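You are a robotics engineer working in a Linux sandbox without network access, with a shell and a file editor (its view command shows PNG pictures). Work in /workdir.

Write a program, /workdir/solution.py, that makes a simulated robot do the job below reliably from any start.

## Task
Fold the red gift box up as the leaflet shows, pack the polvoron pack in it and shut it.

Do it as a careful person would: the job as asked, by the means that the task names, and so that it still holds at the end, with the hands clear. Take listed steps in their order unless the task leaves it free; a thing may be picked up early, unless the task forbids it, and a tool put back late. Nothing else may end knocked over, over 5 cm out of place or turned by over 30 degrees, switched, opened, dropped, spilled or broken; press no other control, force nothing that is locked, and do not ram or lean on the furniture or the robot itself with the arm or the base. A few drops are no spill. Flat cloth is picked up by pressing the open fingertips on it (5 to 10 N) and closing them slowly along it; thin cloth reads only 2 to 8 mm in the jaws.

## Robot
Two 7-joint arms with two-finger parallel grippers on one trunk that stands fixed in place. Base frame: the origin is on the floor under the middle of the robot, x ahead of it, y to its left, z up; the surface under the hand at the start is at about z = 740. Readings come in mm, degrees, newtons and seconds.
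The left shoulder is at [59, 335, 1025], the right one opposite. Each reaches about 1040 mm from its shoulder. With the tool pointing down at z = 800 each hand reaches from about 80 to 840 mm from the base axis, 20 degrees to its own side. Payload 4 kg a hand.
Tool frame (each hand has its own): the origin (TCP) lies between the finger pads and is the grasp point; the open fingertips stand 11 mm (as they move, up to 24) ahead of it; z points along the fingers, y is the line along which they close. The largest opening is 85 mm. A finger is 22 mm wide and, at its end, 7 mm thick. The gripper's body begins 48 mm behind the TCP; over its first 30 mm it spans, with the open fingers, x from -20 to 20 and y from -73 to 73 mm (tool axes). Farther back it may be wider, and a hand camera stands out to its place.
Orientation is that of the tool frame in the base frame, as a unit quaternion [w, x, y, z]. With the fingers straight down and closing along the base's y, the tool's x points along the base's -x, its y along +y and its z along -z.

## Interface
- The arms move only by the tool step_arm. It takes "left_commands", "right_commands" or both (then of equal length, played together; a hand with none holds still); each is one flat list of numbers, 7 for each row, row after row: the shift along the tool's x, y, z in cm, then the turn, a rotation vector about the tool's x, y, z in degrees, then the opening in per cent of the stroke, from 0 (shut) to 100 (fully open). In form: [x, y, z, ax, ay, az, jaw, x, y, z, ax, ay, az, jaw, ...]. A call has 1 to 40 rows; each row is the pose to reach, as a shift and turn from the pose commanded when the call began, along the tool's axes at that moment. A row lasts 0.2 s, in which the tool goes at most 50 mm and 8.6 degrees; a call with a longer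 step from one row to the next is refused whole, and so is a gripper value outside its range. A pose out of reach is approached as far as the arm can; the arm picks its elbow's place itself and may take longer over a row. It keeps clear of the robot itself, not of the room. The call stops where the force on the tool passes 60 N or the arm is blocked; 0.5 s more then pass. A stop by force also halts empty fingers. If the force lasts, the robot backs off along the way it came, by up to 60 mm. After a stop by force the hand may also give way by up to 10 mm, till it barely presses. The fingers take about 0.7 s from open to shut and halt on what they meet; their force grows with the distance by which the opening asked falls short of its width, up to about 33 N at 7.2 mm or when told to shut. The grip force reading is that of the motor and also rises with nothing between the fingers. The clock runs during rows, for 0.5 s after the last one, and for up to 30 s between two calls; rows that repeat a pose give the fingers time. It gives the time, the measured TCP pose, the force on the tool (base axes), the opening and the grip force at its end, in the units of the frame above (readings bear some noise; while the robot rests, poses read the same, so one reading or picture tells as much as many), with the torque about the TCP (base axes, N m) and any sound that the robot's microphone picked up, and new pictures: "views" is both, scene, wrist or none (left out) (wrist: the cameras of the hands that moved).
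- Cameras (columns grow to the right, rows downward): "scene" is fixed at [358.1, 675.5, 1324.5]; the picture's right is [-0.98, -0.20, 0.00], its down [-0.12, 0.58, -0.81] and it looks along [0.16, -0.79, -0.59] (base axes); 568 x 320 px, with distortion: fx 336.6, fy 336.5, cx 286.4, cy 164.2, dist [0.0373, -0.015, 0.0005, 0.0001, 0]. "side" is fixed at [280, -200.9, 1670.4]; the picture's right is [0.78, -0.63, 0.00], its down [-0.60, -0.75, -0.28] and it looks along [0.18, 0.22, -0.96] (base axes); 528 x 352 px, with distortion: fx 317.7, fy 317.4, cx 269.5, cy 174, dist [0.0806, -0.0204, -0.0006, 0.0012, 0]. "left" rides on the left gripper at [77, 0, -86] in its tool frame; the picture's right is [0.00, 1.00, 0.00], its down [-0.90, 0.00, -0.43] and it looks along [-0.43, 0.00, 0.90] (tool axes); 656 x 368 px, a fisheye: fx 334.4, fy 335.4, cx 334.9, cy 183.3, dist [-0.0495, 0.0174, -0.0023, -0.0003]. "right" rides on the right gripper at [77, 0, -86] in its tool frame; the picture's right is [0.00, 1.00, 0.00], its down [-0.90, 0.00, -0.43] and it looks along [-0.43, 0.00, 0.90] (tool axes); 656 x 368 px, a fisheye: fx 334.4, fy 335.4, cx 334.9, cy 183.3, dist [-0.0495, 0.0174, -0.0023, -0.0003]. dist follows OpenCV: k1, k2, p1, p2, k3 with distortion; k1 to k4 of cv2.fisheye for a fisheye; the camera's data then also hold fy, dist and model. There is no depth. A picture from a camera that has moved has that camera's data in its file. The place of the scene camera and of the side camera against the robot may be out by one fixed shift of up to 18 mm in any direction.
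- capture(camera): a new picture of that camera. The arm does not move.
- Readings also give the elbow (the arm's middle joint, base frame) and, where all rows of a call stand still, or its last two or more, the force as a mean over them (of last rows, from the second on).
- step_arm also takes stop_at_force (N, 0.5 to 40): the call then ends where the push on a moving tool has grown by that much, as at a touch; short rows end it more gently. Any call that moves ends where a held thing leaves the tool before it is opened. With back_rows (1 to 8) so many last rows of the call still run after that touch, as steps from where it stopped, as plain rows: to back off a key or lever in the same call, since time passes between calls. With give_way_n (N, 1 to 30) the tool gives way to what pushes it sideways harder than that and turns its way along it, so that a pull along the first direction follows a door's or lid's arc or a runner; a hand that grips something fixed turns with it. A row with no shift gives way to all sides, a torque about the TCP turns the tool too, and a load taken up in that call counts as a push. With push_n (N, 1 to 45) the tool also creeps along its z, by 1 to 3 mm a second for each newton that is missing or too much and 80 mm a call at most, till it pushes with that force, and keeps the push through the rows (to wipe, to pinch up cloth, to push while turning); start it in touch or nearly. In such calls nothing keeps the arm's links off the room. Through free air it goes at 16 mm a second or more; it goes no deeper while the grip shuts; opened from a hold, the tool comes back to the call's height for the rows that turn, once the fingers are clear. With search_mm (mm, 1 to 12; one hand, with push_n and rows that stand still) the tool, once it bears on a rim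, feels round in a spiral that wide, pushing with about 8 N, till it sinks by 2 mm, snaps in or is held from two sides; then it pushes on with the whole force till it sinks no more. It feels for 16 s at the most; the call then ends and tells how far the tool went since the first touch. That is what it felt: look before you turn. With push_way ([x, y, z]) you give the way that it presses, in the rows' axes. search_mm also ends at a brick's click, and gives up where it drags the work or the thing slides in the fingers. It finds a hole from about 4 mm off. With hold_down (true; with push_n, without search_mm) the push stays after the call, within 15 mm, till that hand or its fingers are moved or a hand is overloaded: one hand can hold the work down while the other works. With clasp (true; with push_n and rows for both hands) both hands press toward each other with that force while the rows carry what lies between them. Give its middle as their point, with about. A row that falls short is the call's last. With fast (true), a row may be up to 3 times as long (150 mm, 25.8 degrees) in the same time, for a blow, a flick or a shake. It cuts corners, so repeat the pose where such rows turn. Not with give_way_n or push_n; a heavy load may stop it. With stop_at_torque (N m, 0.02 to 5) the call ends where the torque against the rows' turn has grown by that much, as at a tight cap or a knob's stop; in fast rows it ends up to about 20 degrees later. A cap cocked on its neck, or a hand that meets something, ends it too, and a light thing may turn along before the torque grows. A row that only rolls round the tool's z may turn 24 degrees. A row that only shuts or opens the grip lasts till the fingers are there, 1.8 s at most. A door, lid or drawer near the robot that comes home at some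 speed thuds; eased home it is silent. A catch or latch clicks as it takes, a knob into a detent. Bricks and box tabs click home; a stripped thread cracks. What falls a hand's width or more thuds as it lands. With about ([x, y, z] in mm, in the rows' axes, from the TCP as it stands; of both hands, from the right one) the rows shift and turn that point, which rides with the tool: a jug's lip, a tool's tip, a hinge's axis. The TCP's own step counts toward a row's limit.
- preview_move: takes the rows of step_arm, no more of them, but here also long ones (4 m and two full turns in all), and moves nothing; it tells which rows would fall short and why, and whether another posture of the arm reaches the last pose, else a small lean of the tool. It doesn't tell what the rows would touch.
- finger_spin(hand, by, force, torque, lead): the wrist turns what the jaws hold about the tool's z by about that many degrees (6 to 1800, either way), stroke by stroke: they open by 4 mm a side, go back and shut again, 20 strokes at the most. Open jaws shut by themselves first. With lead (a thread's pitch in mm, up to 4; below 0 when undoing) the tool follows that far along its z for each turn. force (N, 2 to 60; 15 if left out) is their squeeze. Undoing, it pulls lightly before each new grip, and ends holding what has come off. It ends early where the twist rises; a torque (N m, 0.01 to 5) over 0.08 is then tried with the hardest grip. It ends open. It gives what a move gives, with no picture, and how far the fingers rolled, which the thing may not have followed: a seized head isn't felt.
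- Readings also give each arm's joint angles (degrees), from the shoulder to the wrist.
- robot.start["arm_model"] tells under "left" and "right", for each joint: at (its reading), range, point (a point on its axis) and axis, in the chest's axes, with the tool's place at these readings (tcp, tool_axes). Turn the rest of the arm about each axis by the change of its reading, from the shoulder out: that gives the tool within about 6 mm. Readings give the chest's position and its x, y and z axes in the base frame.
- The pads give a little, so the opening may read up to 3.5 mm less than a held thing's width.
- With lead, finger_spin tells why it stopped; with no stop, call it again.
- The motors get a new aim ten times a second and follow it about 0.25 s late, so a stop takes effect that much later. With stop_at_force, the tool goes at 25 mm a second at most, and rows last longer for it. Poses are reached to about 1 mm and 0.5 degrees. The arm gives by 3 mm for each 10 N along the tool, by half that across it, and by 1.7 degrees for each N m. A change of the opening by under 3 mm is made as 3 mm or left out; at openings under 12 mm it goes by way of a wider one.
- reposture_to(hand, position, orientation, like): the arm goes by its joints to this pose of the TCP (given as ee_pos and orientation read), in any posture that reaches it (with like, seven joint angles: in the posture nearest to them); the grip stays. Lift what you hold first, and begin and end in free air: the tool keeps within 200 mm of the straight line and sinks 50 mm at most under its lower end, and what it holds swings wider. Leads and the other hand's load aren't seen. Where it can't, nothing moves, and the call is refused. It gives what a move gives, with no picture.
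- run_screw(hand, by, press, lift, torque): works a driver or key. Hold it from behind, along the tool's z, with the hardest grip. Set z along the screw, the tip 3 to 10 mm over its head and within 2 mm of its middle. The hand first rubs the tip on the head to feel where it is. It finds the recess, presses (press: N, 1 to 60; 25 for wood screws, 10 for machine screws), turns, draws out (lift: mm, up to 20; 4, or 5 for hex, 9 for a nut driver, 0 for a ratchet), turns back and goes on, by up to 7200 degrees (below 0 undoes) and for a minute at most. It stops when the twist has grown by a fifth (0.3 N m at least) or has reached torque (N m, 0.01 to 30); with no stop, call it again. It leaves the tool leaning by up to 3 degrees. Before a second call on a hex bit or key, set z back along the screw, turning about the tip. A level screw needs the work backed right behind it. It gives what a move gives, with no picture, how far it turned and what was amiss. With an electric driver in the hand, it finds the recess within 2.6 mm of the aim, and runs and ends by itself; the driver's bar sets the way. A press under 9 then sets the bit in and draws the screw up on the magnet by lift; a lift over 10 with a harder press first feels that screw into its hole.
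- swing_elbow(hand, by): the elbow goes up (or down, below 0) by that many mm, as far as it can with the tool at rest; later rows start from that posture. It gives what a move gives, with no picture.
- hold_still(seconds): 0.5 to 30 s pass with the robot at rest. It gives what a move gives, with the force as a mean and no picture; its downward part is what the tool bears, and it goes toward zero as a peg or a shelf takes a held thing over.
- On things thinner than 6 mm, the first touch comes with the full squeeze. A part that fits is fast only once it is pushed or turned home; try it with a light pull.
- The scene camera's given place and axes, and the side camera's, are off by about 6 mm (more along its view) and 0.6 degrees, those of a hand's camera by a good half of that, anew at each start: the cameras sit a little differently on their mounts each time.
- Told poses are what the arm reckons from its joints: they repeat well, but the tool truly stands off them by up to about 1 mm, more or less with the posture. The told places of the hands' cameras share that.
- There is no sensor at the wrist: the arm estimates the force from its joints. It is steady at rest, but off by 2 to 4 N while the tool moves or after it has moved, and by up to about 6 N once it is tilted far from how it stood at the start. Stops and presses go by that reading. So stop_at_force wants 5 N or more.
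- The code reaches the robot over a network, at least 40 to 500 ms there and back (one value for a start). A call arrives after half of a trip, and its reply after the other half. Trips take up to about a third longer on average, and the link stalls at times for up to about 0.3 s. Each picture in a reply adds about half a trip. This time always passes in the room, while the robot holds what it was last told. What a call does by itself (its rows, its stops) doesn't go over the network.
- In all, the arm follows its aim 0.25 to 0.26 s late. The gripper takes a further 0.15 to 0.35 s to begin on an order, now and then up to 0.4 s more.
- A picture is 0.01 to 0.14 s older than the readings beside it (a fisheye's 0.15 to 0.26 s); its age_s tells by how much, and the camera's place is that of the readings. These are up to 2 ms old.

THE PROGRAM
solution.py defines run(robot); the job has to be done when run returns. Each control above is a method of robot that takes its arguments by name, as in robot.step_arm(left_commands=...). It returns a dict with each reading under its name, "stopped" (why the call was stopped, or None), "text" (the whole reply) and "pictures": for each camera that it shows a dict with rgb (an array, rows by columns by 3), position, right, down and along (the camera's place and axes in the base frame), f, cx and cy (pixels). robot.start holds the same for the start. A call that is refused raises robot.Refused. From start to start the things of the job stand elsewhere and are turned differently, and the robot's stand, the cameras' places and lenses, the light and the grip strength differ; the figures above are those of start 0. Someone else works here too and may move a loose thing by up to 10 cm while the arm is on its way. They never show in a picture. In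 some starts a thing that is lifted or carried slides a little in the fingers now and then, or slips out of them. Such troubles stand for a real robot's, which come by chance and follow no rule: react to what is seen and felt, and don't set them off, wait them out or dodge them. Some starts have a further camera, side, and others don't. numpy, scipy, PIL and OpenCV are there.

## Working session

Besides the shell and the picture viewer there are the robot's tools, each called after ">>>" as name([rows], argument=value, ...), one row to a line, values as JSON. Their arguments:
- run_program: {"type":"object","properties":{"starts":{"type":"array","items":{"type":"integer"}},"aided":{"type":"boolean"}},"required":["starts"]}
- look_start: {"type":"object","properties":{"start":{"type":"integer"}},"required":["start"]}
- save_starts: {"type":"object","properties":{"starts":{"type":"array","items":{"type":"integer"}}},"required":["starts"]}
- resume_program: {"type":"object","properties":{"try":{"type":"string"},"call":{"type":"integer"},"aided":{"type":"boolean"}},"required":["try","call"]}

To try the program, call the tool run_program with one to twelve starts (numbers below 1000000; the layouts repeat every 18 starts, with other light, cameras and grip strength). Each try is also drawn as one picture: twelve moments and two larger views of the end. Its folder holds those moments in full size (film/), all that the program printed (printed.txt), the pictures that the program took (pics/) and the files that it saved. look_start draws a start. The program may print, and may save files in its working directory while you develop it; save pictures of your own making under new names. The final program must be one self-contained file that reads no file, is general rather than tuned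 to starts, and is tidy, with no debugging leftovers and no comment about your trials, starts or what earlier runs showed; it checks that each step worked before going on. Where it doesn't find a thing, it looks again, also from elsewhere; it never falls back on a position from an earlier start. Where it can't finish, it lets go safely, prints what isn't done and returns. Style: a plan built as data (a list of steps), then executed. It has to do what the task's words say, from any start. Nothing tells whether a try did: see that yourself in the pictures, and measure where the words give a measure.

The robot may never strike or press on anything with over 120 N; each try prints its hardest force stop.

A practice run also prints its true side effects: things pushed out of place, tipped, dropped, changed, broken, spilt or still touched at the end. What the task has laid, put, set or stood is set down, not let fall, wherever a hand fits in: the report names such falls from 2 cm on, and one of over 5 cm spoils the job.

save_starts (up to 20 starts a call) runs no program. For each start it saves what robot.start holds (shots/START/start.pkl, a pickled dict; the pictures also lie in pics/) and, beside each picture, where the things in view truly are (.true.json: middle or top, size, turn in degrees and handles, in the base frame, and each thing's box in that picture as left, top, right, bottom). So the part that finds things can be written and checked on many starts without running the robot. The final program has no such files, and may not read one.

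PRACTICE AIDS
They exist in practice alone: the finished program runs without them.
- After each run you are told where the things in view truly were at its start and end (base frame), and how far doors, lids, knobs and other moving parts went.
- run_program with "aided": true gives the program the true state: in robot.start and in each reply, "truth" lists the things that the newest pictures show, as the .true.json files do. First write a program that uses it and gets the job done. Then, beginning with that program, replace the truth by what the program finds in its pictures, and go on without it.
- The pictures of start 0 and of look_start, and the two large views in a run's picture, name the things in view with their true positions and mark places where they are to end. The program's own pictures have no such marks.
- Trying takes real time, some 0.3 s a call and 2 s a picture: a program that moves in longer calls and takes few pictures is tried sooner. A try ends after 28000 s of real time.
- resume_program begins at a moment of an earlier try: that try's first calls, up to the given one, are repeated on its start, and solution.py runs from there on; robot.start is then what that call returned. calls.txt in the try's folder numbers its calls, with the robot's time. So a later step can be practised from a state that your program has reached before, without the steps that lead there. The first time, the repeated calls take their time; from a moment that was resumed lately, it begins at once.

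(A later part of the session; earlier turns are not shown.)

>>> run_program(starts=[36,37,38,39,40,41,42,43,44], aided=false)

```text
start 36: the program ran to its end; ended at 899 s after 393 calls; force stops 0; side effects: none; picture: runs/059_start36/film.png
truly, at the start (base frame, mm): red gift box middle [474.0, 133.0, 741.0], turned -123.0 degrees; polvoron pack middle [485.0, -272.0, 753.0], turned -91.0 degrees; red gift box inside top [478.0, 131.0, 742.0], turned -123.0 degrees; red gift box front wall middle [410.0, 175.0, 741.0], turned to 0.0 degrees (shut 90.0, open 0.0); red gift box left front ear middle [472.0, 266.0, 741.0], turned to -0.0 degrees (shut 90.0, open 0.0); red gift box right front ear middle [350.0, 82.0, 741.0], turned to -0.0 degrees (shut 90.0, open 0.0); red gift box left outer wall middle [539.0, 230.0, 741.0], turned to -0.0 degrees (shut 90.0, open 0.0); red gift box left wall top middle [554.0, 254.0, 741.0], turned to -0.0 degrees (shut 90.0, open 0.0); red gift box right outer wall middle [410.0, 35.0, 741.0], turned to -0.0 degrees (shut 90.0, open 0.0); red gift box right inner wall middle [379.0, -12.0, 741.0], turned to -0.0 degrees (shut 90.0, open 0.0); red gift box back wall middle [539.0, 90.0, 741.0], turned to -0.0 degrees (shut 90.0, open 0.0); red gift box right back ear middle [476.0, -1.0, 741.0], turned to 0.0 degrees (shut 90.0, open 0.0); red gift box right lid wing middle [547.0, -37.0, 741.0], turned to 0.0 degrees (shut 90.0, open 0.0); red gift box right wall top middle [394.0, 11.0, 741.0], turned to -0.0 degrees (shut 90.0, open 0.0); red gift box left inner wall middle [569.0, 277.0, 741.0], turned to -0.0 degrees (shut 90.0, open 0.0); red gift box left back ear middle [598.0, 184.0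, 741.0], turned to 0.0 degrees (shut 90.0, open 0.0)
truly, at the end (base frame, mm): red gift box middle [414.0, 130.0, 741.0], turned -88.0 degrees; polvoron pack middle [412.0, 128.0, 755.0], turned -88.0 degrees; red gift box inside top [418.0, 130.0, 742.0], turned -88.0 degrees; red gift box right wall top middle [417.0, 41.0, 793.0], turned to 91.8 degrees (shut 90.0, open 0.0); red gift box left wall top middle [411.0, 219.0, 793.0], turned to 93.6 degrees (shut 90.0, open 0.0); red gift box right lid wing middle [416.0, 48.0, 772.0], turned to 90.7 degrees (shut 90.0, open 0.0); red gift box right back ear middle [445.0, 42.0, 765.0], turned to 89.5 degrees (shut 90.0, open 0.0); red gift box right outer wall middle [417.0, 39.0, 767.0], turned to 89.5 degrees (shut 90.0, open 0.0); red gift box right inner wall middle [416.0, 44.0, 767.0], turned to 87.4 degrees (shut 90.0, open 0.0); red gift box lid middle [414.0, 130.0, 791.0], turned to 91.4 degrees (shut 90.0, open 0.0); red gift box right front ear middle [387.0, 40.0, 766.0], turned to 89.4 degrees (shut 90.0, open 0.0); red gift box left back ear middle [440.0, 219.0, 765.0], turned to 89.5 degrees (shut 90.0, open 0.0); red gift box left lid wing middle [411.0, 212.0, 772.0], turned to 91.0 degrees (shut 90.0, open 0.0); red gift box left outer wall middle [411.0, 221.0, 767.0], turned to 89.5 degrees (shut 90.0, open 0.0); red gift box left inner wall middle [411.0, 216.0, 767.0], turned to 85.6 degrees (shut 90.0, open 0.0); red gift box back wall middle [464.0, 131.0, 767.0], turned to 91.1 degrees (shut 90.0, open 0.0)
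truly, parts that move: red gift box front wall turns from 90 (shut) to 0 (open) degrees: 0 at the start, -1 to 163.7 on the way, 89.3 at the end; red gift box left front ear turns from 90 (shut) to 0 (open) degrees: -0 at the start, -72.6 to 166.9 on the way, 89.4 at the end; red gift box right front ear turns from 90 (shut) to 0 (open) degrees: -0 at the start, -72.6 to 165.6 on the way, 89.4 at the end; red gift box left outer wall turns from 90 (shut) to 0 (open) degrees: -0 at the start, -0.1 to 90.5 on the way, 89.5 at the end; red gift box left wall top turns from 90 (shut) to 0 (open) degrees: -0 at the start, -0 to 101.7 on the way, 93.6 at the end; red gift box right outer wall turns from 90 (shut) to 0 (open) degrees: -0 at the start, -0.3 to 90.4 on the way, 89.5 at the end; red gift box right inner wall turns from 90 (shut) to 0 (open) degrees: -0 at the start, -0.1 to 105.6 on the way, 87.4 at the end; red gift box back wall turns from 90 (shut) to 0 (open) degrees: -0 at the start, -0.1 to 169.5 on the way, 91.1 at the end
The box is folded, packed and shut.

start 37: the program ran to its end; ended at 791 s after 381 calls; force stops 0; side effects: none; picture: runs/059_start37/film.png
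truly, at the start (base frame, mm): red gift box middle [486.0, 151.0, 741.0], turned 4.0 degrees; polvoron pack middle [469.0, -187.0, 753.0], turned -91.0 degrees; red gift box inside top [486.0, 155.0, 742.0], turned 4.0 degrees; red gift box tuck flap middle [472.0, 376.0, 741.0], turned to -0.0 degrees (shut 90.0, open 0.0); red gift box lid middle [476.0, 304.0, 741.0], turned to -0.0 degrees (shut 90.0, open 0.0); red gift box right lid wing middle [578.0, 312.0, 741.0], turned to 0.0 degrees (shut 90.0, open 0.0); red gift box back wall middle [481.0, 228.0, 741.0], turned to -0.0 degrees (shut 90.0, open 0.0); red gift box left lid wing middle [375.0, 299.0, 741.0], turned to 0.0 degrees (shut 90.0, open 0.0); red gift box right back ear middle [591.0, 233.0, 741.0], turned to 0.0 degrees (shut 90.0, open 0.0); red gift box left back ear middle [371.0, 219.0, 741.0], turned to 0.0 degrees (shut 90.0, open 0.0); red gift box left front ear middle [381.0, 69.0, 741.0], turned to -0.0 degrees (shut 90.0, open 0.0); red gift box front wall middle [491.0, 74.0, 741.0], turned to 0.0 degrees (shut 90.0, open 0.0); red gift box right outer wall middle [603.0, 158.0, 741.0], turned to -0.0 degrees (shut 90.0, open 0.0); red gift box right wall top middle [631.0, 160.0, 741.0], turned to -0.0 degrees (shut 90.0, open 0.0); red gift box right inner wall middle [659.0, 162.0, 741.0], turned to -0.0 degrees (shut 90.0, open 0.0); red gift box left outer wall middle [369.0, 144.0, 741.0], turned to -0.0 degrees (shut 90.0, open 0.0)
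truly, at the end (base frame, mm): red gift box middle [413.0, 130.0, 741.0], turned -88.0 degrees; polvoron pack middle [412.0, 130.0, 755.0], turned -88.0 degrees; red gift box inside top [417.0, 130.0, 742.0], turned -88.0 degrees; red gift box right wall top middle [416.0, 41.0, 793.0], turned to 94.7 degrees (shut 90.0, open 0.0); red gift box left wall top middle [410.0, 219.0, 793.0], turned to 94.8 degrees (shut 90.0, open 0.0); red gift box right lid wing middle [415.0, 48.0, 772.0], turned to 90.0 degrees (shut 90.0, open 0.0); red gift box right back ear middle [444.0, 43.0, 765.0], turned to 89.5 degrees (shut 90.0, open 0.0); red gift box right outer wall middle [416.0, 39.0, 767.0], turned to 89.5 degrees (shut 90.0, open 0.0); red gift box right inner wall middle [416.0, 44.0, 767.0], turned to 84.4 degrees (shut 90.0, open 0.0); red gift box lid middle [413.0, 130.0, 791.0], turned to 91.5 degrees (shut 90.0, open 0.0); red gift box right front ear middle [387.0, 41.0, 766.0], turned to 89.4 degrees (shut 90.0, open 0.0); red gift box left back ear middle [439.0, 220.0, 765.0], turned to 89.5 degrees (shut 90.0, open 0.0); red gift box left lid wing middle [410.0, 213.0, 772.0], turned to 90.0 degrees (shut 90.0, open 0.0); red gift box left outer wall middle [410.0, 221.0, 767.0], turned to 89.5 degrees (shut 90.0, open 0.0); red gift box left inner wall middle [410.0, 216.0, 767.0], turned to 84.4 degrees (shut 90.0, open 0.0); red gift box back wall middle [463.0, 132.0, 767.0], turned to 91.0 degrees (shut 90.0, open 0.0)
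truly, parts that move: red gift box tuck flap turns from 90 (shut) to 0 (open) degrees: -0 at the start, -18.8 to 110 on the way, 88 at the end; red gift box lid turns from 90 (shut) to 0 (open) degrees: -0 at the start, -50.9 to 91.5 on the way, 91.5 at the end; red gift box right lid wing turns from 90 (shut) to 0 (open) degrees: 0 at the start, 0 to 172 on the way, 90 at the end; red gift box back wall turns from 90 (shut) to 0 (open) degrees: -0 at the start, -0 to 168.3 on the way, 91 at the end; red gift box left lid wing turns from 90 (shut) to 0 (open) degrees: 0 at the start, 0 to 172 on the way, 90 at the end; red gift box right back ear turns from 90 (shut) to 0 (open) degrees: 0 at the start, -81.6 to 167.1 on the way, 89.5 at the end; red gift box left back ear turns from 90 (shut) to 0 (open) degrees: 0 at the start, -81.6 to 164.2 on the way, 89.5 at the end; red gift box left front ear turns from 90 (shut) to 0 (open) degrees: -0 at the start, -73.4 to 168.6 on the way, 89.4 at the end
The box is folded, packed and shut.

start 38: the program ran to its end; ended at 942 s after 404 calls; force stops 0; side effects: none; picture: runs/059_start38/film.png
truly, at the start (base frame, mm): red gift box middle [473.0, 268.0, 741.0], turned -124.0 degrees; polvoron pack middle [480.0, -125.0, 753.0], turned -90.0 degrees; red gift box inside top [477.0, 265.0, 742.0], turned -124.0 degrees; red gift box left inner wall middle [571.0, 410.0, 741.0], turned to -0.0 degrees (shut 90.0, open 0.0); red gift box left wall top middle [555.0, 388.0, 741.0], turned to -0.0 degrees (shut 90.0, open 0.0); red gift box left front ear middle [473.0, 401.0, 741.0], turned to -0.0 degrees (shut 90.0, open 0.0); red gift box left outer wall middle [539.0, 364.0, 741.0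], turned to -0.0 degrees (shut 90.0, open 0.0); red gift box left back ear middle [598.0, 316.0, 741.0], turned to 0.0 degrees (shut 90.0, open 0.0); red gift box front wall middle [410.0, 311.0, 741.0], turned to 0.0 degrees (shut 90.0, open 0.0); red gift box right inner wall middle [375.0, 125.0, 741.0], turned to -0.0 degrees (shut 90.0, open 0.0); red gift box back wall middle [537.0, 224.0, 741.0], turned to -0.0 degrees (shut 90.0, open 0.0); red gift box left lid wing middle [658.0, 264.0, 741.0], turned to 0.0 degrees (shut 90.0, open 0.0); red gift box right wall top middle [391.0, 148.0, 741.0], turned to -0.0 degrees (shut 90.0, open 0.0); red gift box right back ear middle [473.0, 134.0, 741.0], turned to 0.0 degrees (shut 90.0, open 0.0); red gift box right outer wall middle [407.0, 171.0, 741.0], turned to -0.0 degrees (shut 90.0, open 0.0); red gift box right lid wing middle [543.0, 97.0, 741.0], turned to 0.0 degrees (shut 90.0, open 0.0)
truly, at the end (base frame, mm): red gift box middle [412.0, 128.0, 741.0], turned -89.0 degrees; polvoron pack middle [401.0, 125.0, 755.0], turned -88.0 degrees; red gift box inside top [416.0, 128.0, 742.0], turned -89.0 degrees; red gift box right wall top middle [413.0, 39.0, 793.0], turned to 90.9 degrees (shut 90.0, open 0.0); red gift box left wall top middle [411.0, 216.0, 793.0], turned to 89.3 degrees (shut 90.0, open 0.0); red gift box right lid wing middle [412.0, 45.0, 772.0], turned to 91.0 degrees (shut 90.0, open 0.0); red gift box right back ear middle [442.0, 39.0, 765.0], turned to 89.5 degrees (shut 90.0, open 0.0); red gift box right outer wall middle [413.0, 37.0, 767.0], turned to 89.5 degrees (shut 90.0, open 0.0); red gift box right inner wall middle [413.0, 42.0, 768.0], turned to 88.3 degrees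 (shut 90.0, open 0.0); red gift box lid middle [412.0, 128.0, 791.0], turned to 91.2 degrees (shut 90.0, open 0.0); red gift box right front ear middle [384.0, 39.0, 766.0], turned to 89.4 degrees (shut 90.0, open 0.0); red gift box left back ear middle [440.0, 216.0, 765.0], turned to 89.5 degrees (shut 90.0, open 0.0); red gift box left lid wing middle [411.0, 210.0, 772.0], turned to 91.2 degrees (shut 90.0, open 0.0); red gift box left outer wall middle [411.0, 219.0, 767.0], turned to 89.5 degrees (shut 90.0, open 0.0); red gift box left inner wall middle [411.0, 213.0, 768.0], turned to 89.9 degrees (shut 90.0, open 0.0); red gift box back wall middle [463.0, 128.0, 767.0], turned to 91.2 degrees (shut 90.0, open 0.0)
truly, parts that move: red gift box left inner wall turns from 90 (shut) to 0 (open) degrees: -0 at the start, -0.1 to 104.2 on the way, 89.9 at the end; red gift box left wall top turns from 90 (shut) to 0 (open) degrees: -0 at the start, -0 to 102.4 on the way, 89.3 at the end; red gift box left front ear turns from 90 (shut) to 0 (open) degrees: -0 at the start, -72.6 to 166.6 on the way, 89.4 at the end; red gift box left outer wall turns from 90 (shut) to 0 (open) degrees: -0 at the start, -0.1 to 90.5 on the way, 89.5 at the end; red gift box left back ear turns from 90 (shut) to 0 (open) degrees: 0 at the start, -81.9 to 167.8 on the way, 89.5 at the end; red gift box front wall turns from 90 (shut) to 0 (open) degrees: 0 at the start, -3.5 to 163.6 on the way, 89.3 at the end; red gift box right inner wall turns from 90 (shut) to 0 (open) degrees: -0 at the start, -0.1 to 103.6 on the way, 88.3 at the end; red gift box back wall turns from 90 (shut) to 0 (open) degrees: -0 at the start, -1.4 to 170 on the way, 91.2 at the end
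The box is folded, packed and shut.

start 39: the program ran to its end; ended at 812 s after 400 calls; force stops 0; side effects: none; picture: runs/059_start39/film.png
truly, at the start (base frame, mm): red gift box middle [441.0, 285.0, 741.0], turned -96.0 degrees; polvoron pack middle [433.0, -95.0, 753.0], turned -91.0 degrees; red gift box inside top [445.0, 284.0, 742.0], turned -96.0 degrees; red gift box right inner wall middle [423.0, 113.0, 741.0], turned to -0.0 degrees (shut 90.0, open 0.0); red gift box left inner wall middle [459.0, 457.0, 741.0], turned to -0.0 degrees (shut 90.0, open 0.0); red gift box left wall top middle [456.0, 429.0, 741.0], turned to -0.0 degrees (shut 90.0, open 0.0); red gift box right wall top middle [426.0, 140.0, 741.0], turned to -0.0 degrees (shut 90.0, open 0.0); red gift box left outer wall middle [453.0, 401.0, 741.0], turned to -0.0 degrees (shut 90.0, open 0.0); red gift box left back ear middle [528.0, 387.0, 741.0], turned to 0.0 degrees (shut 90.0, open 0.0); red gift box left front ear middle [378.0, 402.0, 741.0], turned to -0.0 degrees (shut 90.0, open 0.0); red gift box right outer wall middle [429.0, 168.0, 741.0], turned to -0.0 degrees (shut 90.0, open 0.0); red gift box right front ear middle [355.0, 183.0, 741.0], turned to -0.0 degrees (shut 90.0, open 0.0); red gift box right back ear middle [505.0, 167.0, 741.0], turned to 0.0 degrees (shut 90.0, open 0.0); red gift box left lid wing middle [605.0, 370.0, 741.0], turned to 0.0 degrees (shut 90.0, open 0.0); red gift box back wall middle [518.0, 277.0, 741.0], turned to -0.0 degrees (shut 90.0, open 0.0); red gift box front wall middle [365.0, 293.0, 741.0], turned to 0.0 degrees (shut 90.0, open 0.0)
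truly, at the end (base frame, mm): red gift box middle [416.0, 133.0, 741.0], turned -90.0 degrees; polvoron pack middle [409.0, 132.0, 755.0], turned -90.0 degrees; red gift box inside top [420.0, 133.0, 742.0], turned -90.0 degrees; red gift box right wall top middle [417.0, 45.0, 793.0], turned to 90.2 degrees (shut 90.0, open 0.0); red gift box left wall top middle [416.0, 222.0, 793.0], turned to 94.5 degrees (shut 90.0, open 0.0); red gift box right lid wing middle [416.0, 51.0, 772.0], turned to 89.9 degrees (shut 90.0, open 0.0); red gift box right back ear middle [445.0, 45.0, 765.0], turned to 89.5 degrees (shut 90.0, open 0.0); red gift box right outer wall middle [417.0, 42.0, 767.0], turned to 89.5 degrees (shut 90.0, open 0.0); red gift box right inner wall middle [417.0, 48.0, 768.0], turned to 89.0 degrees (shut 90.0, open 0.0); red gift box lid middle [417.0, 133.0, 791.0], turned to 91.3 degrees (shut 90.0, open 0.0); red gift box right front ear middle [387.0, 45.0, 766.0], turned to 89.4 degrees (shut 90.0, open 0.0); red gift box left back ear middle [445.0, 222.0, 765.0], turned to 89.5 degrees (shut 90.0, open 0.0); red gift box left lid wing middle [416.0, 216.0, 772.0], turned to 89.9 degrees (shut 90.0, open 0.0); red gift box left outer wall middle [416.0, 225.0, 767.0], turned to 89.5 degrees (shut 90.0, open 0.0); red gift box left inner wall middle [416.0, 219.0, 767.0], turned to 84.7 degrees (shut 90.0, open 0.0); red gift box back wall middle [467.0, 134.0, 767.0], turned to 91.1 degrees (shut 90.0, open 0.0)
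truly, parts that move: red gift box right inner wall turns from 90 (shut) to 0 (open) degrees: -0 at the start, -0.1 to 103.8 on the way, 89 at the end; red gift box left inner wall turns from 90 (shut) to 0 (open) degrees: -0 at the start, -0.1 to 106.4 on the way, 84.7 at the end; red gift box left wall top turns from 90 (shut) to 0 (open) degrees: -0 at the start, -0 to 101.6 on the way, 94.5 at the end; red gift box right wall top turns from 90 (shut) to 0 (open) degrees: -0 at the start, -0 to 100.5 on the way, 90.2 at the end; red gift box left outer wall turns from 90 (shut) to 0 (open) degrees: -0 at the start, -0 to 90.5 on the way, 89.5 at the end; red gift box left back ear turns from 90 (shut) to 0 (open) degrees: 0 at the start, -81.9 to 167.1 on the way, 89.5 at the end; red gift box left front ear turns from 90 (shut) to 0 (open) degrees: -0 at the start, -72.9 to 166.3 on the way, 89.4 at the end; red gift box right outer wall turns from 90 (shut) to 0 (open) degrees: -0 at the start, -0.1 to 90.3 on the way, 89.5 at the end
The box is folded, packed and shut.

start 40: the program ran to its end; ended at 958 s after 383 calls; force stops 0; side effects: none; picture: runs/059_start40/film.png
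truly, at the start (base frame, mm): red gift box middle [383.0, 96.0, 741.0], turned -90.0 degrees; polvoron pack middle [426.0, -288.0, 753.0], turned -91.0 degrees; red gift box inside top [387.0, 96.0, 742.0], turned -90.0 degrees; red gift box right inner wall middle [382.0, -76.0, 741.0], turned to -0.0 degrees (shut 90.0, open 0.0); red gift box right back ear middle [458.0, -14.0, 741.0], turned to 0.0 degrees (shut 90.0, open 0.0); red gift box right wall top middle [382.0, -49.0, 741.0], turned to -0.0 degrees (shut 90.0, open 0.0); red gift box right lid wing middle [537.0, -6.0, 741.0], turned to 0.0 degrees (shut 90.0, open 0.0); red gift box right outer wall middle [382.0, -21.0, 741.0], turned to -0.0 degrees (shut 90.0, open 0.0); red gift box left back ear middle [458.0, 207.0, 741.0], turned to 0.0 degrees (shut 90.0, open 0.0); red gift box left outer wall middle [383.0, 213.0, 741.0], turned to -0.0 degrees (shut 90.0, open 0.0); red gift box left wall top middle [383.0, 242.0, 741.0], turned to -0.0 degrees (shut 90.0, open 0.0); red gift box back wall middle [460.0, 96.0, 741.0], turned to -0.0 degrees (shut 90.0, open 0.0); red gift box left inner wall middle [383.0, 269.0, 741.0], turned to -0.0 degrees (shut 90.0, open 0.0); red gift box left lid wing middle [537.0, 198.0, 741.0], turned to 0.0 degrees (shut 90.0, open 0.0); red gift box left front ear middle [308.0, 207.0, 741.0], turned to -0.0 degrees (shut 90.0, open 0.0); red gift box right front ear middle [307.0, -14.0, 741.0], turned to -0.0 degrees (shut 90.0, open 0.0)
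truly, at the end (base frame, mm): red gift box middle [410.0, 131.0, 741.0], turned -89.0 degrees; polvoron pack middle [406.0, 131.0, 755.0], turned -86.0 degrees; red gift box inside top [414.0, 131.0, 742.0], turned -89.0 degrees; red gift box right wall top middle [411.0, 43.0, 793.0], turned to 90.7 degrees (shut 90.0, open 0.0); red gift box left wall top middle [408.0, 220.0, 793.0], turned to 93.6 degrees (shut 90.0, open 0.0); red gift box right lid wing middle [410.0, 49.0, 772.0], turned to 91.6 degrees (shut 90.0, open 0.0); red gift box right back ear middle [439.0, 43.0, 765.0], turned to 89.4 degrees (shut 90.0, open 0.0); red gift box right outer wall middle [411.0, 40.0, 767.0], turned to 89.5 degrees (shut 90.0, open 0.0); red gift box right inner wall middle [411.0, 46.0, 768.0], turned to 88.5 degrees (shut 90.0, open 0.0); red gift box lid middle [410.0, 131.0, 791.0], turned to 91.5 degrees (shut 90.0, open 0.0); red gift box right front ear middle [382.0, 42.0, 766.0], turned to 89.4 degrees (shut 90.0, open 0.0); red gift box left back ear middle [437.0, 220.0, 765.0], turned to 89.5 degrees (shut 90.0, open 0.0); red gift box left lid wing middle [408.0, 213.0, 772.0], turned to 91.4 degrees (shut 90.0, open 0.0); red gift box left outer wall middle [408.0, 222.0, 767.0], turned to 89.5 degrees (shut 90.0, open 0.0); red gift box left inner wall middle [408.0, 217.0, 767.0], turned to 85.5 degrees (shut 90.0, open 0.0); red gift box back wall middle [460.0, 132.0, 767.0], turned to 90.9 degrees (shut 90.0, open 0.0)
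truly, parts that move: red gift box right inner wall turns from 90 (shut) to 0 (open) degrees: -0 at the start, -0.1 to 106.3 on the way, 88.5 at the end; red gift box right back ear turns from 90 (shut) to 0 (open) degrees: 0 at the start, -81.9 to 167.3 on the way, 89.4 at the end; red gift box right wall top turns from 90 (shut) to 0 (open) degrees: -0 at the start, -0 to 100.5 on the way, 90.7 at the end; red gift box right lid wing turns from 90 (shut) to 0 (open) degrees: 0 at the start, 0 to 172 on the way, 91.6 at the end; red gift box right outer wall turns from 90 (shut) to 0 (open) degrees: -0 at the start, -0 to 90.4 on the way, 89.5 at the end; red gift box left back ear turns from 90 (shut) to 0 (open) degrees: 0 at the start, -81.9 to 167.3 on the way, 89.5 at the end; red gift box left outer wall turns from 90 (shut) to 0 (open) degrees: -0 at the start, -0 to 90.5 on the way, 89.5 at the end; red gift box left wall top turns from 90 (shut) to 0 (open) degrees: -0 at the start, -0 to 103.1 on the way, 93.6 at the end
The box is folded, packed and shut.

start 41: the program ran to its end; ended at 947 s after 392 calls; force stops 0; side effects: none; picture: runs/059_start41/film.png
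truly, at the start (base frame, mm): red gift box middle [377.0, 139.0, 741.0], turned -100.0 degrees; polvoron pack middle [486.0, -124.0, 753.0], turned -90.0 degrees; red gift box inside top [381.0, 139.0, 742.0], turned -100.0 degrees; red gift box left inner wall middle [407.0, 310.0, 741.0], turned to -0.0 degrees (shut 90.0, open 0.0); red gift box left back ear middle [470.0, 236.0, 741.0], turned to 0.0 degrees (shut 90.0, open 0.0); red gift box left wall top middle [402.0, 283.0, 741.0], turned to -0.0 degrees (shut 90.0, open 0.0); red gift box left lid wing middle [547.0, 213.0, 741.0], turned to 0.0 degrees (shut 90.0, open 0.0); red gift box left outer wall middle [397.0, 255.0, 741.0], turned to -0.0 degrees (shut 90.0, open 0.0); red gift box left front ear middle [322.0, 261.0, 741.0], turned to -0.0 degrees (shut 90.0, open 0.0); red gift box right back ear middle [433.0, 18.0, 741.0], turned to 0.0 degrees (shut 90.0, open 0.0); red gift box right lid wing middle [512.0, 13.0, 741.0], turned to 0.0 degrees (shut 90.0, open 0.0); red gift box right inner wall middle [348.0, -31.0, 741.0], turned to 0.0 degrees (shut 90.0, open 0.0); red gift box right wall top middle [353.0, -4.0, 741.0], turned to -0.0 degrees (shut 90.0, open 0.0); red gift box back wall middle [453.0, 126.0, 741.0], turned to -0.0 degrees (shut 90.0, open 0.0); red gift box lid middle [528.0, 114.0, 741.0], turned to -0.0 degrees (shut 90.0, open 0.0); red gift box right outer wall middle [357.0, 24.0, 741.0], turned to -0.0 degrees (shut 90.0, open 0.0)
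truly, at the end (base frame, mm): red gift box middle [416.0, 133.0, 741.0], turned -88.0 degrees; polvoron pack middle [411.0, 133.0, 755.0], turned -88.0 degrees; red gift box inside top [420.0, 133.0, 742.0], turned -88.0 degrees; red gift box right wall top middle [419.0, 45.0, 793.0], turned to 92.6 degrees (shut 90.0, open 0.0); red gift box left wall top middle [414.0, 222.0, 793.0], turned to 92.9 degrees (shut 90.0, open 0.0); red gift box right lid wing middle [418.0, 51.0, 772.0], turned to 91.4 degrees (shut 90.0, open 0.0); red gift box right back ear middle [447.0, 45.0, 765.0], turned to 89.5 degrees (shut 90.0, open 0.0); red gift box right outer wall middle [419.0, 42.0, 767.0], turned to 89.5 degrees (shut 90.0, open 0.0); red gift box right inner wall middle [418.0, 47.0, 767.0], turned to 86.6 degrees (shut 90.0, open 0.0); red gift box lid middle [416.0, 133.0, 791.0], turned to 91.4 degrees (shut 90.0, open 0.0); red gift box right front ear middle [389.0, 44.0, 766.0], turned to 89.4 degrees (shut 90.0, open 0.0); red gift box left back ear middle [442.0, 223.0, 765.0], turned to 89.5 degrees (shut 90.0, open 0.0); red gift box left lid wing middle [413.0, 215.0, 772.0], turned to 91.2 degrees (shut 90.0, open 0.0); red gift box left outer wall middle [414.0, 224.0, 767.0], turned to 89.5 degrees (shut 90.0, open 0.0); red gift box left inner wall middle [414.0, 219.0, 767.0], turned to 86.3 degrees (shut 90.0, open 0.0); red gift box back wall middle [467.0, 135.0, 767.0], turned to 91.0 degrees (shut 90.0, open 0.0)
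truly, parts that move: red gift box left inner wall turns from 90 (shut) to 0 (open) degrees: -0 at the start, -0.1 to 106.6 on the way, 86.3 at the end; red gift box left back ear turns from 90 (shut) to 0 (open) degrees: 0 at the start, -81.9 to 167 on the way, 89.5 at the end; red gift box left wall top turns from 90 (shut) to 0 (open) degrees: -0 at the start, -0 to 102.3 on the way, 92.9 at the end; red gift box left lid wing turns from 90 (shut) to 0 (open) degrees: 0 at the start, 0 to 172 on the way, 91.2 at the end; red gift box left outer wall turns from 90 (shut) to 0 (open) degrees: -0 at the start, -0.1 to 90.5 on the way, 89.5 at the end; red gift box left front ear turns from 90 (shut) to 0 (open) degrees: -0 at the start, -72.9 to 166.2 on the way, 89.4 at the end; red gift box right back ear turns from 90 (shut) to 0 (open) degrees: 0 at the start, -81.9 to 168.1 on the way, 89.5 at the end; red gift box right lid wing turns from 90 (shut) to 0 (open) degrees: 0 at the start, 0 to 172 on the way, 91.4 at the end
The box is folded, packed and shut.

start 42: the program ran to its end; ended at 814 s after 394 calls; force stops 0; side effects: none; picture: runs/059_start42/film.png
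truly, at the start (base frame, mm): red gift box middle [402.0, 169.0, 741.0], turned -124.0 degrees; polvoron pack middle [421.0, -148.0, 753.0], turned -90.0 degrees; red gift box inside top [406.0, 166.0, 742.0], turned -124.0 degrees; red gift box left inner wall middle [499.0, 312.0, 741.0], turned to -0.0 degrees (shut 90.0, open 0.0); red gift box left wall top middle [483.0, 289.0, 741.0], turned to -0.0 degrees (shut 90.0, open 0.0); red gift box left outer wall middle [467.0, 266.0, 741.0], turned to -0.0 degrees (shut 90.0, open 0.0); red gift box left front ear middle [401.0, 302.0, 741.0], turned to -0.0 degrees (shut 90.0, open 0.0); red gift box left back ear middle [526.0, 218.0, 741.0], turned to 0.0 degrees (shut 90.0, open 0.0); red gift box left lid wing middle [587.0, 167.0, 741.0], turned to 0.0 degrees (shut 90.0, open 0.0); red gift box right back ear middle [404.0, 35.0, 741.0], turned to 0.0 degrees (shut 90.0, open 0.0); red gift box front wall middle [339.0, 211.0, 741.0], turned to 0.0 degrees (shut 90.0, open 0.0); red gift box right inner wall middle [306.0, 25.0, 741.0], turned to -0.0 degrees (shut 90.0, open 0.0); red gift box right wall top middle [322.0, 48.0, 741.0], turned to -0.0 degrees (shut 90.0, open 0.0); red gift box right lid wing middle [474.0, -2.0, 741.0], turned to 0.0 degrees (shut 90.0, open 0.0); red gift box right outer wall middle [337.0, 71.0, 741.0], turned to -0.0 degrees (shut 90.0, open 0.0); red gift box back wall middle [466.0, 126.0, 741.0], turned to -0.0 degrees (shut 90.0, open 0.0)
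truly, at the end (base frame, mm): red gift box middle [419.0, 130.0, 741.0], turned -88.0 degrees; polvoron pack middle [415.0, 128.0, 755.0], turned -87.0 degrees; red gift box inside top [423.0, 130.0, 742.0], turned -88.0 degrees; red gift box right wall top middle [422.0, 41.0, 793.0], turned to 92.3 degrees (shut 90.0, open 0.0); red gift box left wall top middle [416.0, 218.0, 793.0], turned to 94.6 degrees (shut 90.0, open 0.0); red gift box right lid wing middle [421.0, 47.0, 772.0], turned to 89.9 degrees (shut 90.0, open 0.0); red gift box right back ear middle [450.0, 42.0, 765.0], turned to 89.5 degrees (shut 90.0, open 0.0); red gift box right outer wall middle [422.0, 39.0, 767.0], turned to 89.5 degrees (shut 90.0, open 0.0); red gift box right inner wall middle [421.0, 44.0, 767.0], turned to 86.9 degrees (shut 90.0, open 0.0); red gift box lid middle [419.0, 130.0, 791.0], turned to 91.2 degrees (shut 90.0, open 0.0); red gift box right front ear middle [392.0, 40.0, 766.0], turned to 89.4 degrees (shut 90.0, open 0.0); red gift box left back ear middle [444.0, 219.0, 765.0], turned to 89.5 degrees (shut 90.0, open 0.0); red gift box left lid wing middle [415.0, 212.0, 772.0], turned to 89.8 degrees (shut 90.0, open 0.0); red gift box left outer wall middle [416.0, 221.0, 767.0], turned to 89.5 degrees (shut 90.0, open 0.0); red gift box left inner wall middle [416.0, 216.0, 767.0], turned to 84.6 degrees (shut 90.0, open 0.0); red gift box back wall middle [469.0, 131.0, 767.0], turned to 91.3 degrees (shut 90.0, open 0.0)
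truly, parts that move: red gift box left inner wall turns from 90 (shut) to 0 (open) degrees: -0 at the start, -0.2 to 106.3 on the way, 84.6 at the end; red gift box left wall top turns from 90 (shut) to 0 (open) degrees: -0 at the start, -0 to 101 on the way, 94.6 at the end; red gift box left outer wall turns from 90 (shut) to 0 (open) degrees: -0 at the start, -0 to 90.5 on the way, 89.5 at the end; red gift box left front ear turns from 90 (shut) to 0 (open) degrees: -0 at the start, -72.5 to 165.2 on the way, 89.4 at the end; red gift box left back ear turns from 90 (shut) to 0 (open) degrees: 0 at the start, -81.9 to 167.3 on the way, 89.5 at the end; red gift box left lid wing turns from 90 (shut) to 0 (open) degrees: 0 at the start, 0 to 172 on the way, 89.8 at the end; red gift box right back ear turns from 90 (shut) to 0 (open) degrees: 0 at the start, -81.9 to 168.8 on the way, 89.5 at the end; red gift box front wall turns from 90 (shut) to 0 (open) degrees: 0 at the start, -0.1 to 163.6 on the way, 89.2 at the end
The box is folded, packed and shut.

start 43: the program ran to its end; ended at 825 s after 399 calls; force stops 1, the hardest at 60 N; side effects: none; picture: runs/059_start43/film.png
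truly, at the start (base frame, mm): red gift box middle [441.0, 203.0, 741.0], turned -9.0 degrees; polvoron pack middle [436.0, -136.0, 753.0], turned -90.0 degrees; red gift box inside top [442.0, 207.0, 742.0], turned -9.0 degrees; red gift box tuck flap middle [474.0, 426.0, 741.0], turned to -0.0 degrees (shut 90.0, open 0.0); red gift box front wall middle [430.0, 127.0, 741.0], turned to 0.0 degrees (shut 90.0, open 0.0); red gift box lid middle [464.0, 354.0, 741.0], turned to -0.0 degrees (shut 90.0, open 0.0); red gift box right front ear middle [539.0, 112.0, 741.0], turned to -0.0 degrees (shut 90.0, open 0.0); red gift box left lid wing middle [363.0, 371.0, 741.0], turned to 0.0 degrees (shut 90.0, open 0.0); red gift box right lid wing middle [564.0, 341.0, 741.0], turned to 0.0 degrees (shut 90.0, open 0.0); red gift box back wall middle [452.0, 279.0, 741.0], turned to -0.0 degrees (shut 90.0, open 0.0); red gift box left front ear middle [321.0, 145.0, 741.0], turned to -0.0 degrees (shut 90.0, open 0.0); red gift box left back ear middle [343.0, 294.0, 741.0], turned to 0.0 degrees (shut 90.0, open 0.0); red gift box right back ear middle [561.0, 261.0, 741.0], turned to 0.0 degrees (shut 90.0, open 0.0); red gift box right outer wall middle [557.0, 186.0, 741.0], turned to -0.0 degrees (shut 90.0, open 0.0); red gift box right wall top middle [585.0, 182.0, 741.0], turned to -0.0 degrees (shut 90.0, open 0.0); red gift box right inner wall middle [612.0, 177.0, 741.0], turned to -0.0 degrees (shut 90.0, open 0.0)
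truly, at the end (base frame, mm): red gift box middle [414.0, 129.0, 741.0], turned -89.0 degrees; polvoron pack middle [412.0, 129.0, 755.0], turned -89.0 degrees; red gift box inside top [418.0, 129.0, 742.0], turned -89.0 degrees; red gift box right wall top middle [416.0, 40.0, 793.0], turned to 92.3 degrees (shut 90.0, open 0.0); red gift box left wall top middle [412.0, 218.0, 793.0], turned to 94.8 degrees (shut 90.0, open 0.0); red gift box right lid wing middle [416.0, 46.0, 772.0], turned to 90.1 degrees (shut 90.0, open 0.0); red gift box right back ear middle [445.0, 41.0, 765.0], turned to 89.5 degrees (shut 90.0, open 0.0); red gift box right outer wall middle [417.0, 38.0, 767.0], turned to 89.5 degrees (shut 90.0, open 0.0); red gift box right inner wall middle [416.0, 43.0, 767.0], turned to 86.9 degrees (shut 90.0, open 0.0); red gift box lid middle [415.0, 129.0, 791.0], turned to 91.4 degrees (shut 90.0, open 0.0); red gift box right front ear middle [387.0, 40.0, 766.0], turned to 89.4 degrees (shut 90.0, open 0.0); red gift box left back ear middle [441.0, 218.0, 765.0], turned to 89.5 degrees (shut 90.0, open 0.0); red gift box left lid wing middle [412.0, 211.0, 772.0], turned to 89.9 degrees (shut 90.0, open 0.0); red gift box left outer wall middle [412.0, 220.0, 767.0], turned to 89.5 degrees (shut 90.0, open 0.0); red gift box left inner wall middle [413.0, 215.0, 767.0], turned to 84.4 degrees (shut 90.0, open 0.0); red gift box back wall middle [465.0, 130.0, 767.0], turned to 91.1 degrees (shut 90.0, open 0.0)
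truly, parts that move: red gift box tuck flap turns from 90 (shut) to 0 (open) degrees: -0 at the start, -5.9 to 109.2 on the way, 88.1 at the end; red gift box front wall turns from 90 (shut) to 0 (open) degrees: 0 at the start, -0.1 to 163.6 on the way, 89.3 at the end; red gift box lid turns from 90 (shut) to 0 (open) degrees: -0 at the start, -53.7 to 91.4 on the way, 91.4 at the end; red gift box right front ear turns from 90 (shut) to 0 (open) degrees: -0 at the start, -72.5 to 165.8 on the way, 89.4 at the end; red gift box left lid wing turns from 90 (shut) to 0 (open) degrees: 0 at the start, 0 to 172 on the way, 89.9 at the end; red gift box right lid wing turns from 90 (shut) to 0 (open) degrees: 0 at the start, 0 to 172 on the way, 90.1 at the end; red gift box back wall turns from 90 (shut) to 0 (open) degrees: -0 at the start, -0.1 to 169.5 on the way, 91.1 at the end; red gift box left front ear turns from 90 (shut) to 0 (open) degrees: -0 at the start, -72.5 to 166.2 on the way, 89.4 at the end
Trouble while trying to raise the front wall: stopped in row 8 (left hand): the force on the tool passed its limit at 60 N (the readings are from after the stop); the commanded pose is now the measured one
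The box is folded, packed and shut.

start 44: the program ran to its end; ended at 820 s after 391 calls; force stops 0; side effects: none; picture: runs/059_start44/film.png
truly, at the start (base frame, mm): red gift box middle [420.0, 191.0, 741.0], turned -79.0 degrees; polvoron pack middle [434.0, -225.0, 753.0], turned -90.0 degrees; red gift box inside top [424.0, 192.0, 742.0], turned -79.0 degrees; red gift box left back ear middle [474.0, 314.0, 741.0], turned to 0.0 degrees (shut 90.0, open 0.0); red gift box left lid wing middle [553.0, 320.0, 741.0], turned to 0.0 degrees (shut 90.0, open 0.0); red gift box left outer wall middle [399.0, 306.0, 741.0], turned to -0.0 degrees (shut 90.0, open 0.0); red gift box left wall top middle [394.0, 334.0, 741.0], turned to -0.0 degrees (shut 90.0, open 0.0); red gift box left inner wall middle [388.0, 361.0, 741.0], turned to -0.0 degrees (shut 90.0, open 0.0); red gift box back wall middle [496.0, 206.0, 741.0], turned to -0.0 degrees (shut 90.0, open 0.0); red gift box lid middle [571.0, 220.0, 741.0], turned to -0.0 degrees (shut 90.0, open 0.0); red gift box right inner wall middle [452.0, 22.0, 741.0], turned to -0.0 degrees (shut 90.0, open 0.0); red gift box left front ear middle [326.0, 286.0, 741.0], turned to -0.0 degrees (shut 90.0, open 0.0); red gift box tuck flap middle [642.0, 233.0, 741.0], turned to -0.0 degrees (shut 90.0, open 0.0); red gift box right wall top middle [447.0, 49.0, 741.0], turned to -0.0 degrees (shut 90.0, open 0.0); red gift box front wall middle [345.0, 177.0, 741.0], turned to 0.0 degrees (shut 90.0, open 0.0); red gift box right outer wall middle [442.0, 77.0, 741.0], turned to -0.0 degrees (shut 90.0, open 0.0)
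truly, at the end (base frame, mm): red gift box middle [413.0, 122.0, 741.0], turned -90.0 degrees; polvoron pack middle [411.0, 120.0, 755.0], turned -91.0 degrees; red gift box inside top [417.0, 122.0, 742.0], turned -90.0 degrees; red gift box right wall top middle [412.0, 33.0, 793.0], turned to 91.1 degrees (shut 90.0, open 0.0); red gift box left wall top middle [413.0, 211.0, 793.0], turned to 94.7 degrees (shut 90.0, open 0.0); red gift box right lid wing middle [411.0, 40.0, 772.0], turned to 90.0 degrees (shut 90.0, open 0.0); red gift box right back ear middle [440.0, 33.0, 765.0], turned to 89.5 degrees (shut 90.0, open 0.0); red gift box right outer wall middle [412.0, 31.0, 767.0], turned to 89.5 degrees (shut 90.0, open 0.0); red gift box right inner wall middle [412.0, 36.0, 768.0], turned to 88.1 degrees (shut 90.0, open 0.0); red gift box lid middle [413.0, 122.0, 791.0], turned to 91.3 degrees (shut 90.0, open 0.0); red gift box right front ear middle [383.0, 34.0, 766.0], turned to 89.4 degrees (shut 90.0, open 0.0); red gift box left back ear middle [442.0, 211.0, 765.0], turned to 89.5 degrees (shut 90.0, open 0.0); red gift box left lid wing middle [413.0, 205.0, 772.0], turned to 89.7 degrees (shut 90.0, open 0.0); red gift box left outer wall middle [413.0, 213.0, 767.0], turned to 89.5 degrees (shut 90.0, open 0.0); red gift box left inner wall middle [413.0, 208.0, 767.0], turned to 84.4 degrees (shut 90.0, open 0.0); red gift box back wall middle [463.0, 122.0, 767.0], turned to 91.1 degrees (shut 90.0, open 0.0)
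truly, parts that move: red gift box left back ear turns from 90 (shut) to 0 (open) degrees: 0 at the start, -81.9 to 165.6 on the way, 89.5 at the end; red gift box left lid wing turns from 90 (shut) to 0 (open) degrees: 0 at the start, 0 to 172 on the way, 89.7 at the end; red gift box left outer wall turns from 90 (shut) to 0 (open) degrees: -0 at the start, -0 to 90.5 on the way, 89.5 at the end; red gift box left wall top turns from 90 (shut) to 0 (open) degrees: -0 at the start, -0 to 102 on the way, 94.7 at the end; red gift box left inner wall turns from 90 (shut) to 0 (open) degrees: -0 at the start, -0.1 to 106.1 on the way, 84.4 at the end; red gift box back wall turns from 90 (shut) to 0 (open) degrees: -0 at the start, -0 to 169.5 on the way, 91.1 at the end; red gift box lid turns from 90 (shut) to 0 (open) degrees: -0 at the start, -52.9 to 91.3 on the way, 91.3 at the end; red gift box right inner wall turns from 90 (shut) to 0 (open) degrees: -0 at the start, -0.1 to 106.4 on the way, 88.1 at the end
The box is folded, packed and shut.
```

```bash
cd /workdir; ls runs/059_start43; head -c 1500 runs/059_start43/calls.txt; grep -n -i "stop" runs/059_start43/calls.txt | cut -c1-300 | head; for s in 36 37 38 39 40 41 42 43 44; do echo $s $(grep -c click runs/059_start$s/calls.txt); done
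```

```text
calls.txt
film
film.png
pics
printed.txt
solution.py
1 8.0 s reposture_to
2 17.9 s reposture_to
3 20.1 s step_arm
4 21.1 s step_arm
5 21.2 s capture
6 21.4 s capture
7 22.5 s step_arm
8 25.9 s step_arm
9 26.9 s step_arm
10 27.1 s capture
11 27.3 s capture
12 43.6 s step_arm
13 46.8 s step_arm
14 49.4 s step_arm
15 52.9 s step_arm
16 54.1 s step_arm
17 56.8 s step_arm
18 59.9 s step_arm
19 60.9 s step_arm
20 61.0 s capture
21 61.3 s capture
22 64.2 s step_arm
23 66.1 s step_arm
24 67.4 s reposture_to
25 69.9 s step_arm
26 70.0 s capture
27 72.2 s step_arm
28 72.3 s capture
29 76.0 s step_arm
30 77.6 s step_arm
31 81.4 s step_arm
32 82.9 s step_arm
33 84.3 s step_arm
34 86.7 s step_arm
35 86.9 s capture
36 89.3 s step_arm
37 93.1 s reposture_to
38 97.0 s step_arm
39 98.2 s step_arm
40 100.2 s step_arm
41 110.1 s step_arm
42 111.3 s step_arm
43 113.5 s step_arm
44 115.4 s step_arm
45 116.4 s step_arm
46 116.5 s capture
47 116.8 s capture
48 119.2 s step_arm
49 121.1 s reposture_to
50 124.6 s step_arm
51 125.9 s step_arm
52 127.9 s step_arm
53 131.4 s step_arm
54 132.6 s step_arm
55 135.1 s step_arm
56 136.9 s step_arm
57 137.9 s step_arm
58 138.1 s capture
59 138.3 s capture
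60 139.8 s step_arm
61 140.8 s step_arm
62 140.9 s capture
63 141.2 s capture
64 142.7 s step_arm
65 143.7 s step_arm
66 143.8 s capture
67 144.1 s capture
68 145.0 s step_arm
69 148.0 s step_arm
70 149.1 s step_arm
71 149.2 s capture
72 149.4 s capture
73 150.9 s step_arm
74 152.0 s step_arm
75 152.1 s capture
76 152.3 s capture
77 154.8 s step_arm
78 156.8 s36 0
37 0
38 0
39 0
40 0
41 0
42 0
43 0
44 0
```

```bash
cd /workdir && for d in runs/053_start*; do echo $d; grep "raise_front" $d/moves.txt | sed 's/ j\[[^]]*\]//g' | sed -n '2,6p' | cut -c1-140; done | head -80
```

```text
runs/053_start18
124 t229 raise_front:968 L[-25.3  -4.8   7.8] F[-3  5 21] w85.5 g0  
125 t233 raise_front:969 R[-24.9 -20.6  29.7] F[ 2 -5  1] w0.0 g29  
126 t236 raise_front:970 L[-24.9  30.3   7.8] F[-1  4 15] w85.5 g1  
127 t238 raise_front:971 R[-24.8  -9.7  13. ] F[ 0 -7 16] w0.0 g28  
128 t240 raise_front:972 R[-25.4 -71.6  37.7] F[3 0 0] w0.0 g29  
runs/053_start19
111 t200 raise_front:968 L[-24.6  -5.1   7.3] F[-2  4 17] w85.7 g1  
112 t204 raise_front:969 R[-25.  -21.1  30.5] F[ 2 -5  2] w0.0 g22  
113 t206 raise_front:970 L[-25.3  30.6   7.4] F[-2  5 14] w85.7 g0  
114 t208 raise_front:971 R[-24.6  -9.8  13.1] F[ 2 -6 18] w0.0 g23  
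115 t211 raise_front:972 R[-24.8 -71.9  38. ] F[ 3 -2 -1] w0.0 g22  
runs/053_start20
135 t259 raise_front:968 L[-24.7  -4.9   7.8] F[ 1  4 21] w85.6 g1  
136 t264 raise_front:969 R[-24.8 -20.9  28.8] F[ 2 -2  2] w0.0 g30  
137 t266 raise_front:970 L[-24.7  30.8   7.8] F[ 2  5 13] w85.6 g1  
138 t268 raise_front:971 R[-24.6 -10.3  12.2] F[ 0 -7 19] w0.0 g30  
139 t271 raise_front:972 R[-25.3 -72.2  37.5] F[ 1  0 -4] w0.0 g30  
runs/053_start21
141 t280 raise_front:968 L[-24.7  -4.8   7.6] F[-1  1 25] w85.5 g2  
142 t285 raise_front:969 R[-25.1 -20.7  30.1] F[-2 -2 -1] w0.0 g29  
143 t287 raise_front:970 L[-25.1  30.1   7.7] F[ 0 -1 17] w85.5 g2  
144 t289 raise_front:971 R[-25.   -9.7  12.9] F[-1 -4 17] w0.0 g29  
145 t292 raise_front:972 R[-25.6 -72.   38.1] F[-1  2 -2] w0.0 g30  
runs/053_start22
112 t208 raise_front:968 L[-24.9  -5.2   7.6] F[-5  5 24] w85.4 g1  
113 t212 raise_front:969 R[-25.2 -20.8  30. ] F[ 0 -4  3] w0.0 g18  
114 t214 raise_front:970 L[-25.3  30.1   7.9] F[-5  4 15] w85.4 g1  
115 t216 raise_front:971 R[-24.9  -9.6  12.8] F[-1 -6 20] w0.0 g18  
116 t219 raise_front:972 R[-25.  -72.   38.1] F[-1 -2 -1] w0.0 g18  
runs/053_start23
124 t219 raise_front:968 L[-25.2  -4.8   7.5] F[-4  4 22] w85.5 g2  
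125 t223 raise_front:969 R[-25.1 -21.1  29.4] F[ 1 -5  3] w0.0 g29  
126 t226 raise_front:970 L[-25.2  29.6   7.6] F[-3  0 16] w85.5 g2  
127 t228 raise_front:971 R[-25.2  -9.8  12.5] F[-3 -5 18] w0.0 g30  
128 t230 raise_front:972 R[-25.2 -72.   38. ] F[0 0 0] w0.0 g29  
runs/053_start24
124 t230 raise_front:968 L[-24.6  -5.    7.5] F[-2  0 24] w85.4 g0  
125 t235 raise_front:969 R[-24.8 -21.1  30.1] F[-1 -5  4] w0.0 g16  
126 t237 raise_front:970 L[-25.   30.3   7.6] F[-3 -1 15] w85.4 g1  
127 t239 raise_front:971 R[-25.3 -10.   12.7] F[ 0 -4 20] w0.0 g15  
128 t242 raise_front:972 R[-25.5 -71.7  37.6] F[2 3 1] w0.0 g15  
runs/053_start25
110 t222 raise_front:968 L[-24.8  -5.3   7.5] F[-1  3 22] w85.7 g2  
111 t227 raise_front:969 R[-24.5 -20.9  30.2] F[ 1 -1  4] w0.0 g29  
112 t229 raise_front:970 L[-24.6  29.8   7.8] F[-1  1 14] w85.7 g2  
113 t231 raise_front:971 R[-24.9  -9.8  12.8] F[ 1 -4 21] w0.0 g30  
114 t234 raise_front:972 R[-25.1 -72.4  37.8] F[2 5 4] w0.0 g30  
runs/053_start26
122 t240 raise_front:968 L[-24.9  -5.2   7.7] F[-2  2 24] w85.7 g1  
123 t244 raise_front:969 R[-25.2 -20.4  29.6] F[ 1 -5  1] w0.0 g18  
124 t247 raise_front:970 L[-25.2  29.8   7.9] F[-2  2 18] w85.7 g0  
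125 t249 raise_front:971 R[-25.2  -9.9  12.7] F[ 1 -3 18] w0.0 g18  
126 t252 raise_front:972 R[-25.2 -71.9  38.4] F[1 0 0] w0.0 g18  
runs/053_start27
112 t261 raise_front:968 L[-24.7  -5.6   6.9] F[-1 -1 18] w85.7 g1  
113 t266 raise_front:969 R[-25.6 -20.9  29. ] F[ 3 -6  0] w0.0 g22  
114 t269 raise_front:970 L[-25.5  29.5   7.2] F[-2 -1 13] w85.7 g0  
115 t271 raise_front:971 R[-25.  -10.1  12.6] F[ 2 -8 18] w0.0 g22  
116 t274 raise_front:972 R[-25.1 -72.   38.1] F[ 4 -1 -2] w0.0 g22  
runs/053_start28
121 t240 raise_front:968 L[-24.6  -5.3   7.7] F[-3  3 21] w85.6 g2  
122 t245 raise_front:969 R[-25.6 -21.   29.7] F[ 0 -7  2] w0.0 g28  
123 t247 raise_front:970 L[-24.7  29.8   7.9] F[-1  2 14] w85.6 g2  
124 t249 raise_front:971 R[-25.   -9.3  12.6] F[-1 -6 20] w0.0 g28  
125 t252 raise_front:972 R[-25.4 -72.3  37.5] F[ 1 -1  1] w0.0 g28  
runs/053_start35
134 t297 raise_front:968 L[-25.2  -5.5   7.7] F[-2  1 24] w85.7 g1  
135 t302 raise_front:969 R[-24.6 -20.9  29.8] F[ 0 -4  0] w0.0 g22  
136 t304 raise_front:970 L[-25.   29.9   7.8] F[ 1  1 15] w85.7 g1  
137 t307 raise_front:971 R[-24.9  -9.3  12.5] F[ 0 -4 17] w0.0 g22  
138 t310 raise_front:972 R[-25.7 -72.   38. ] F[ 0  2 -3] w0.0 g21  
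```

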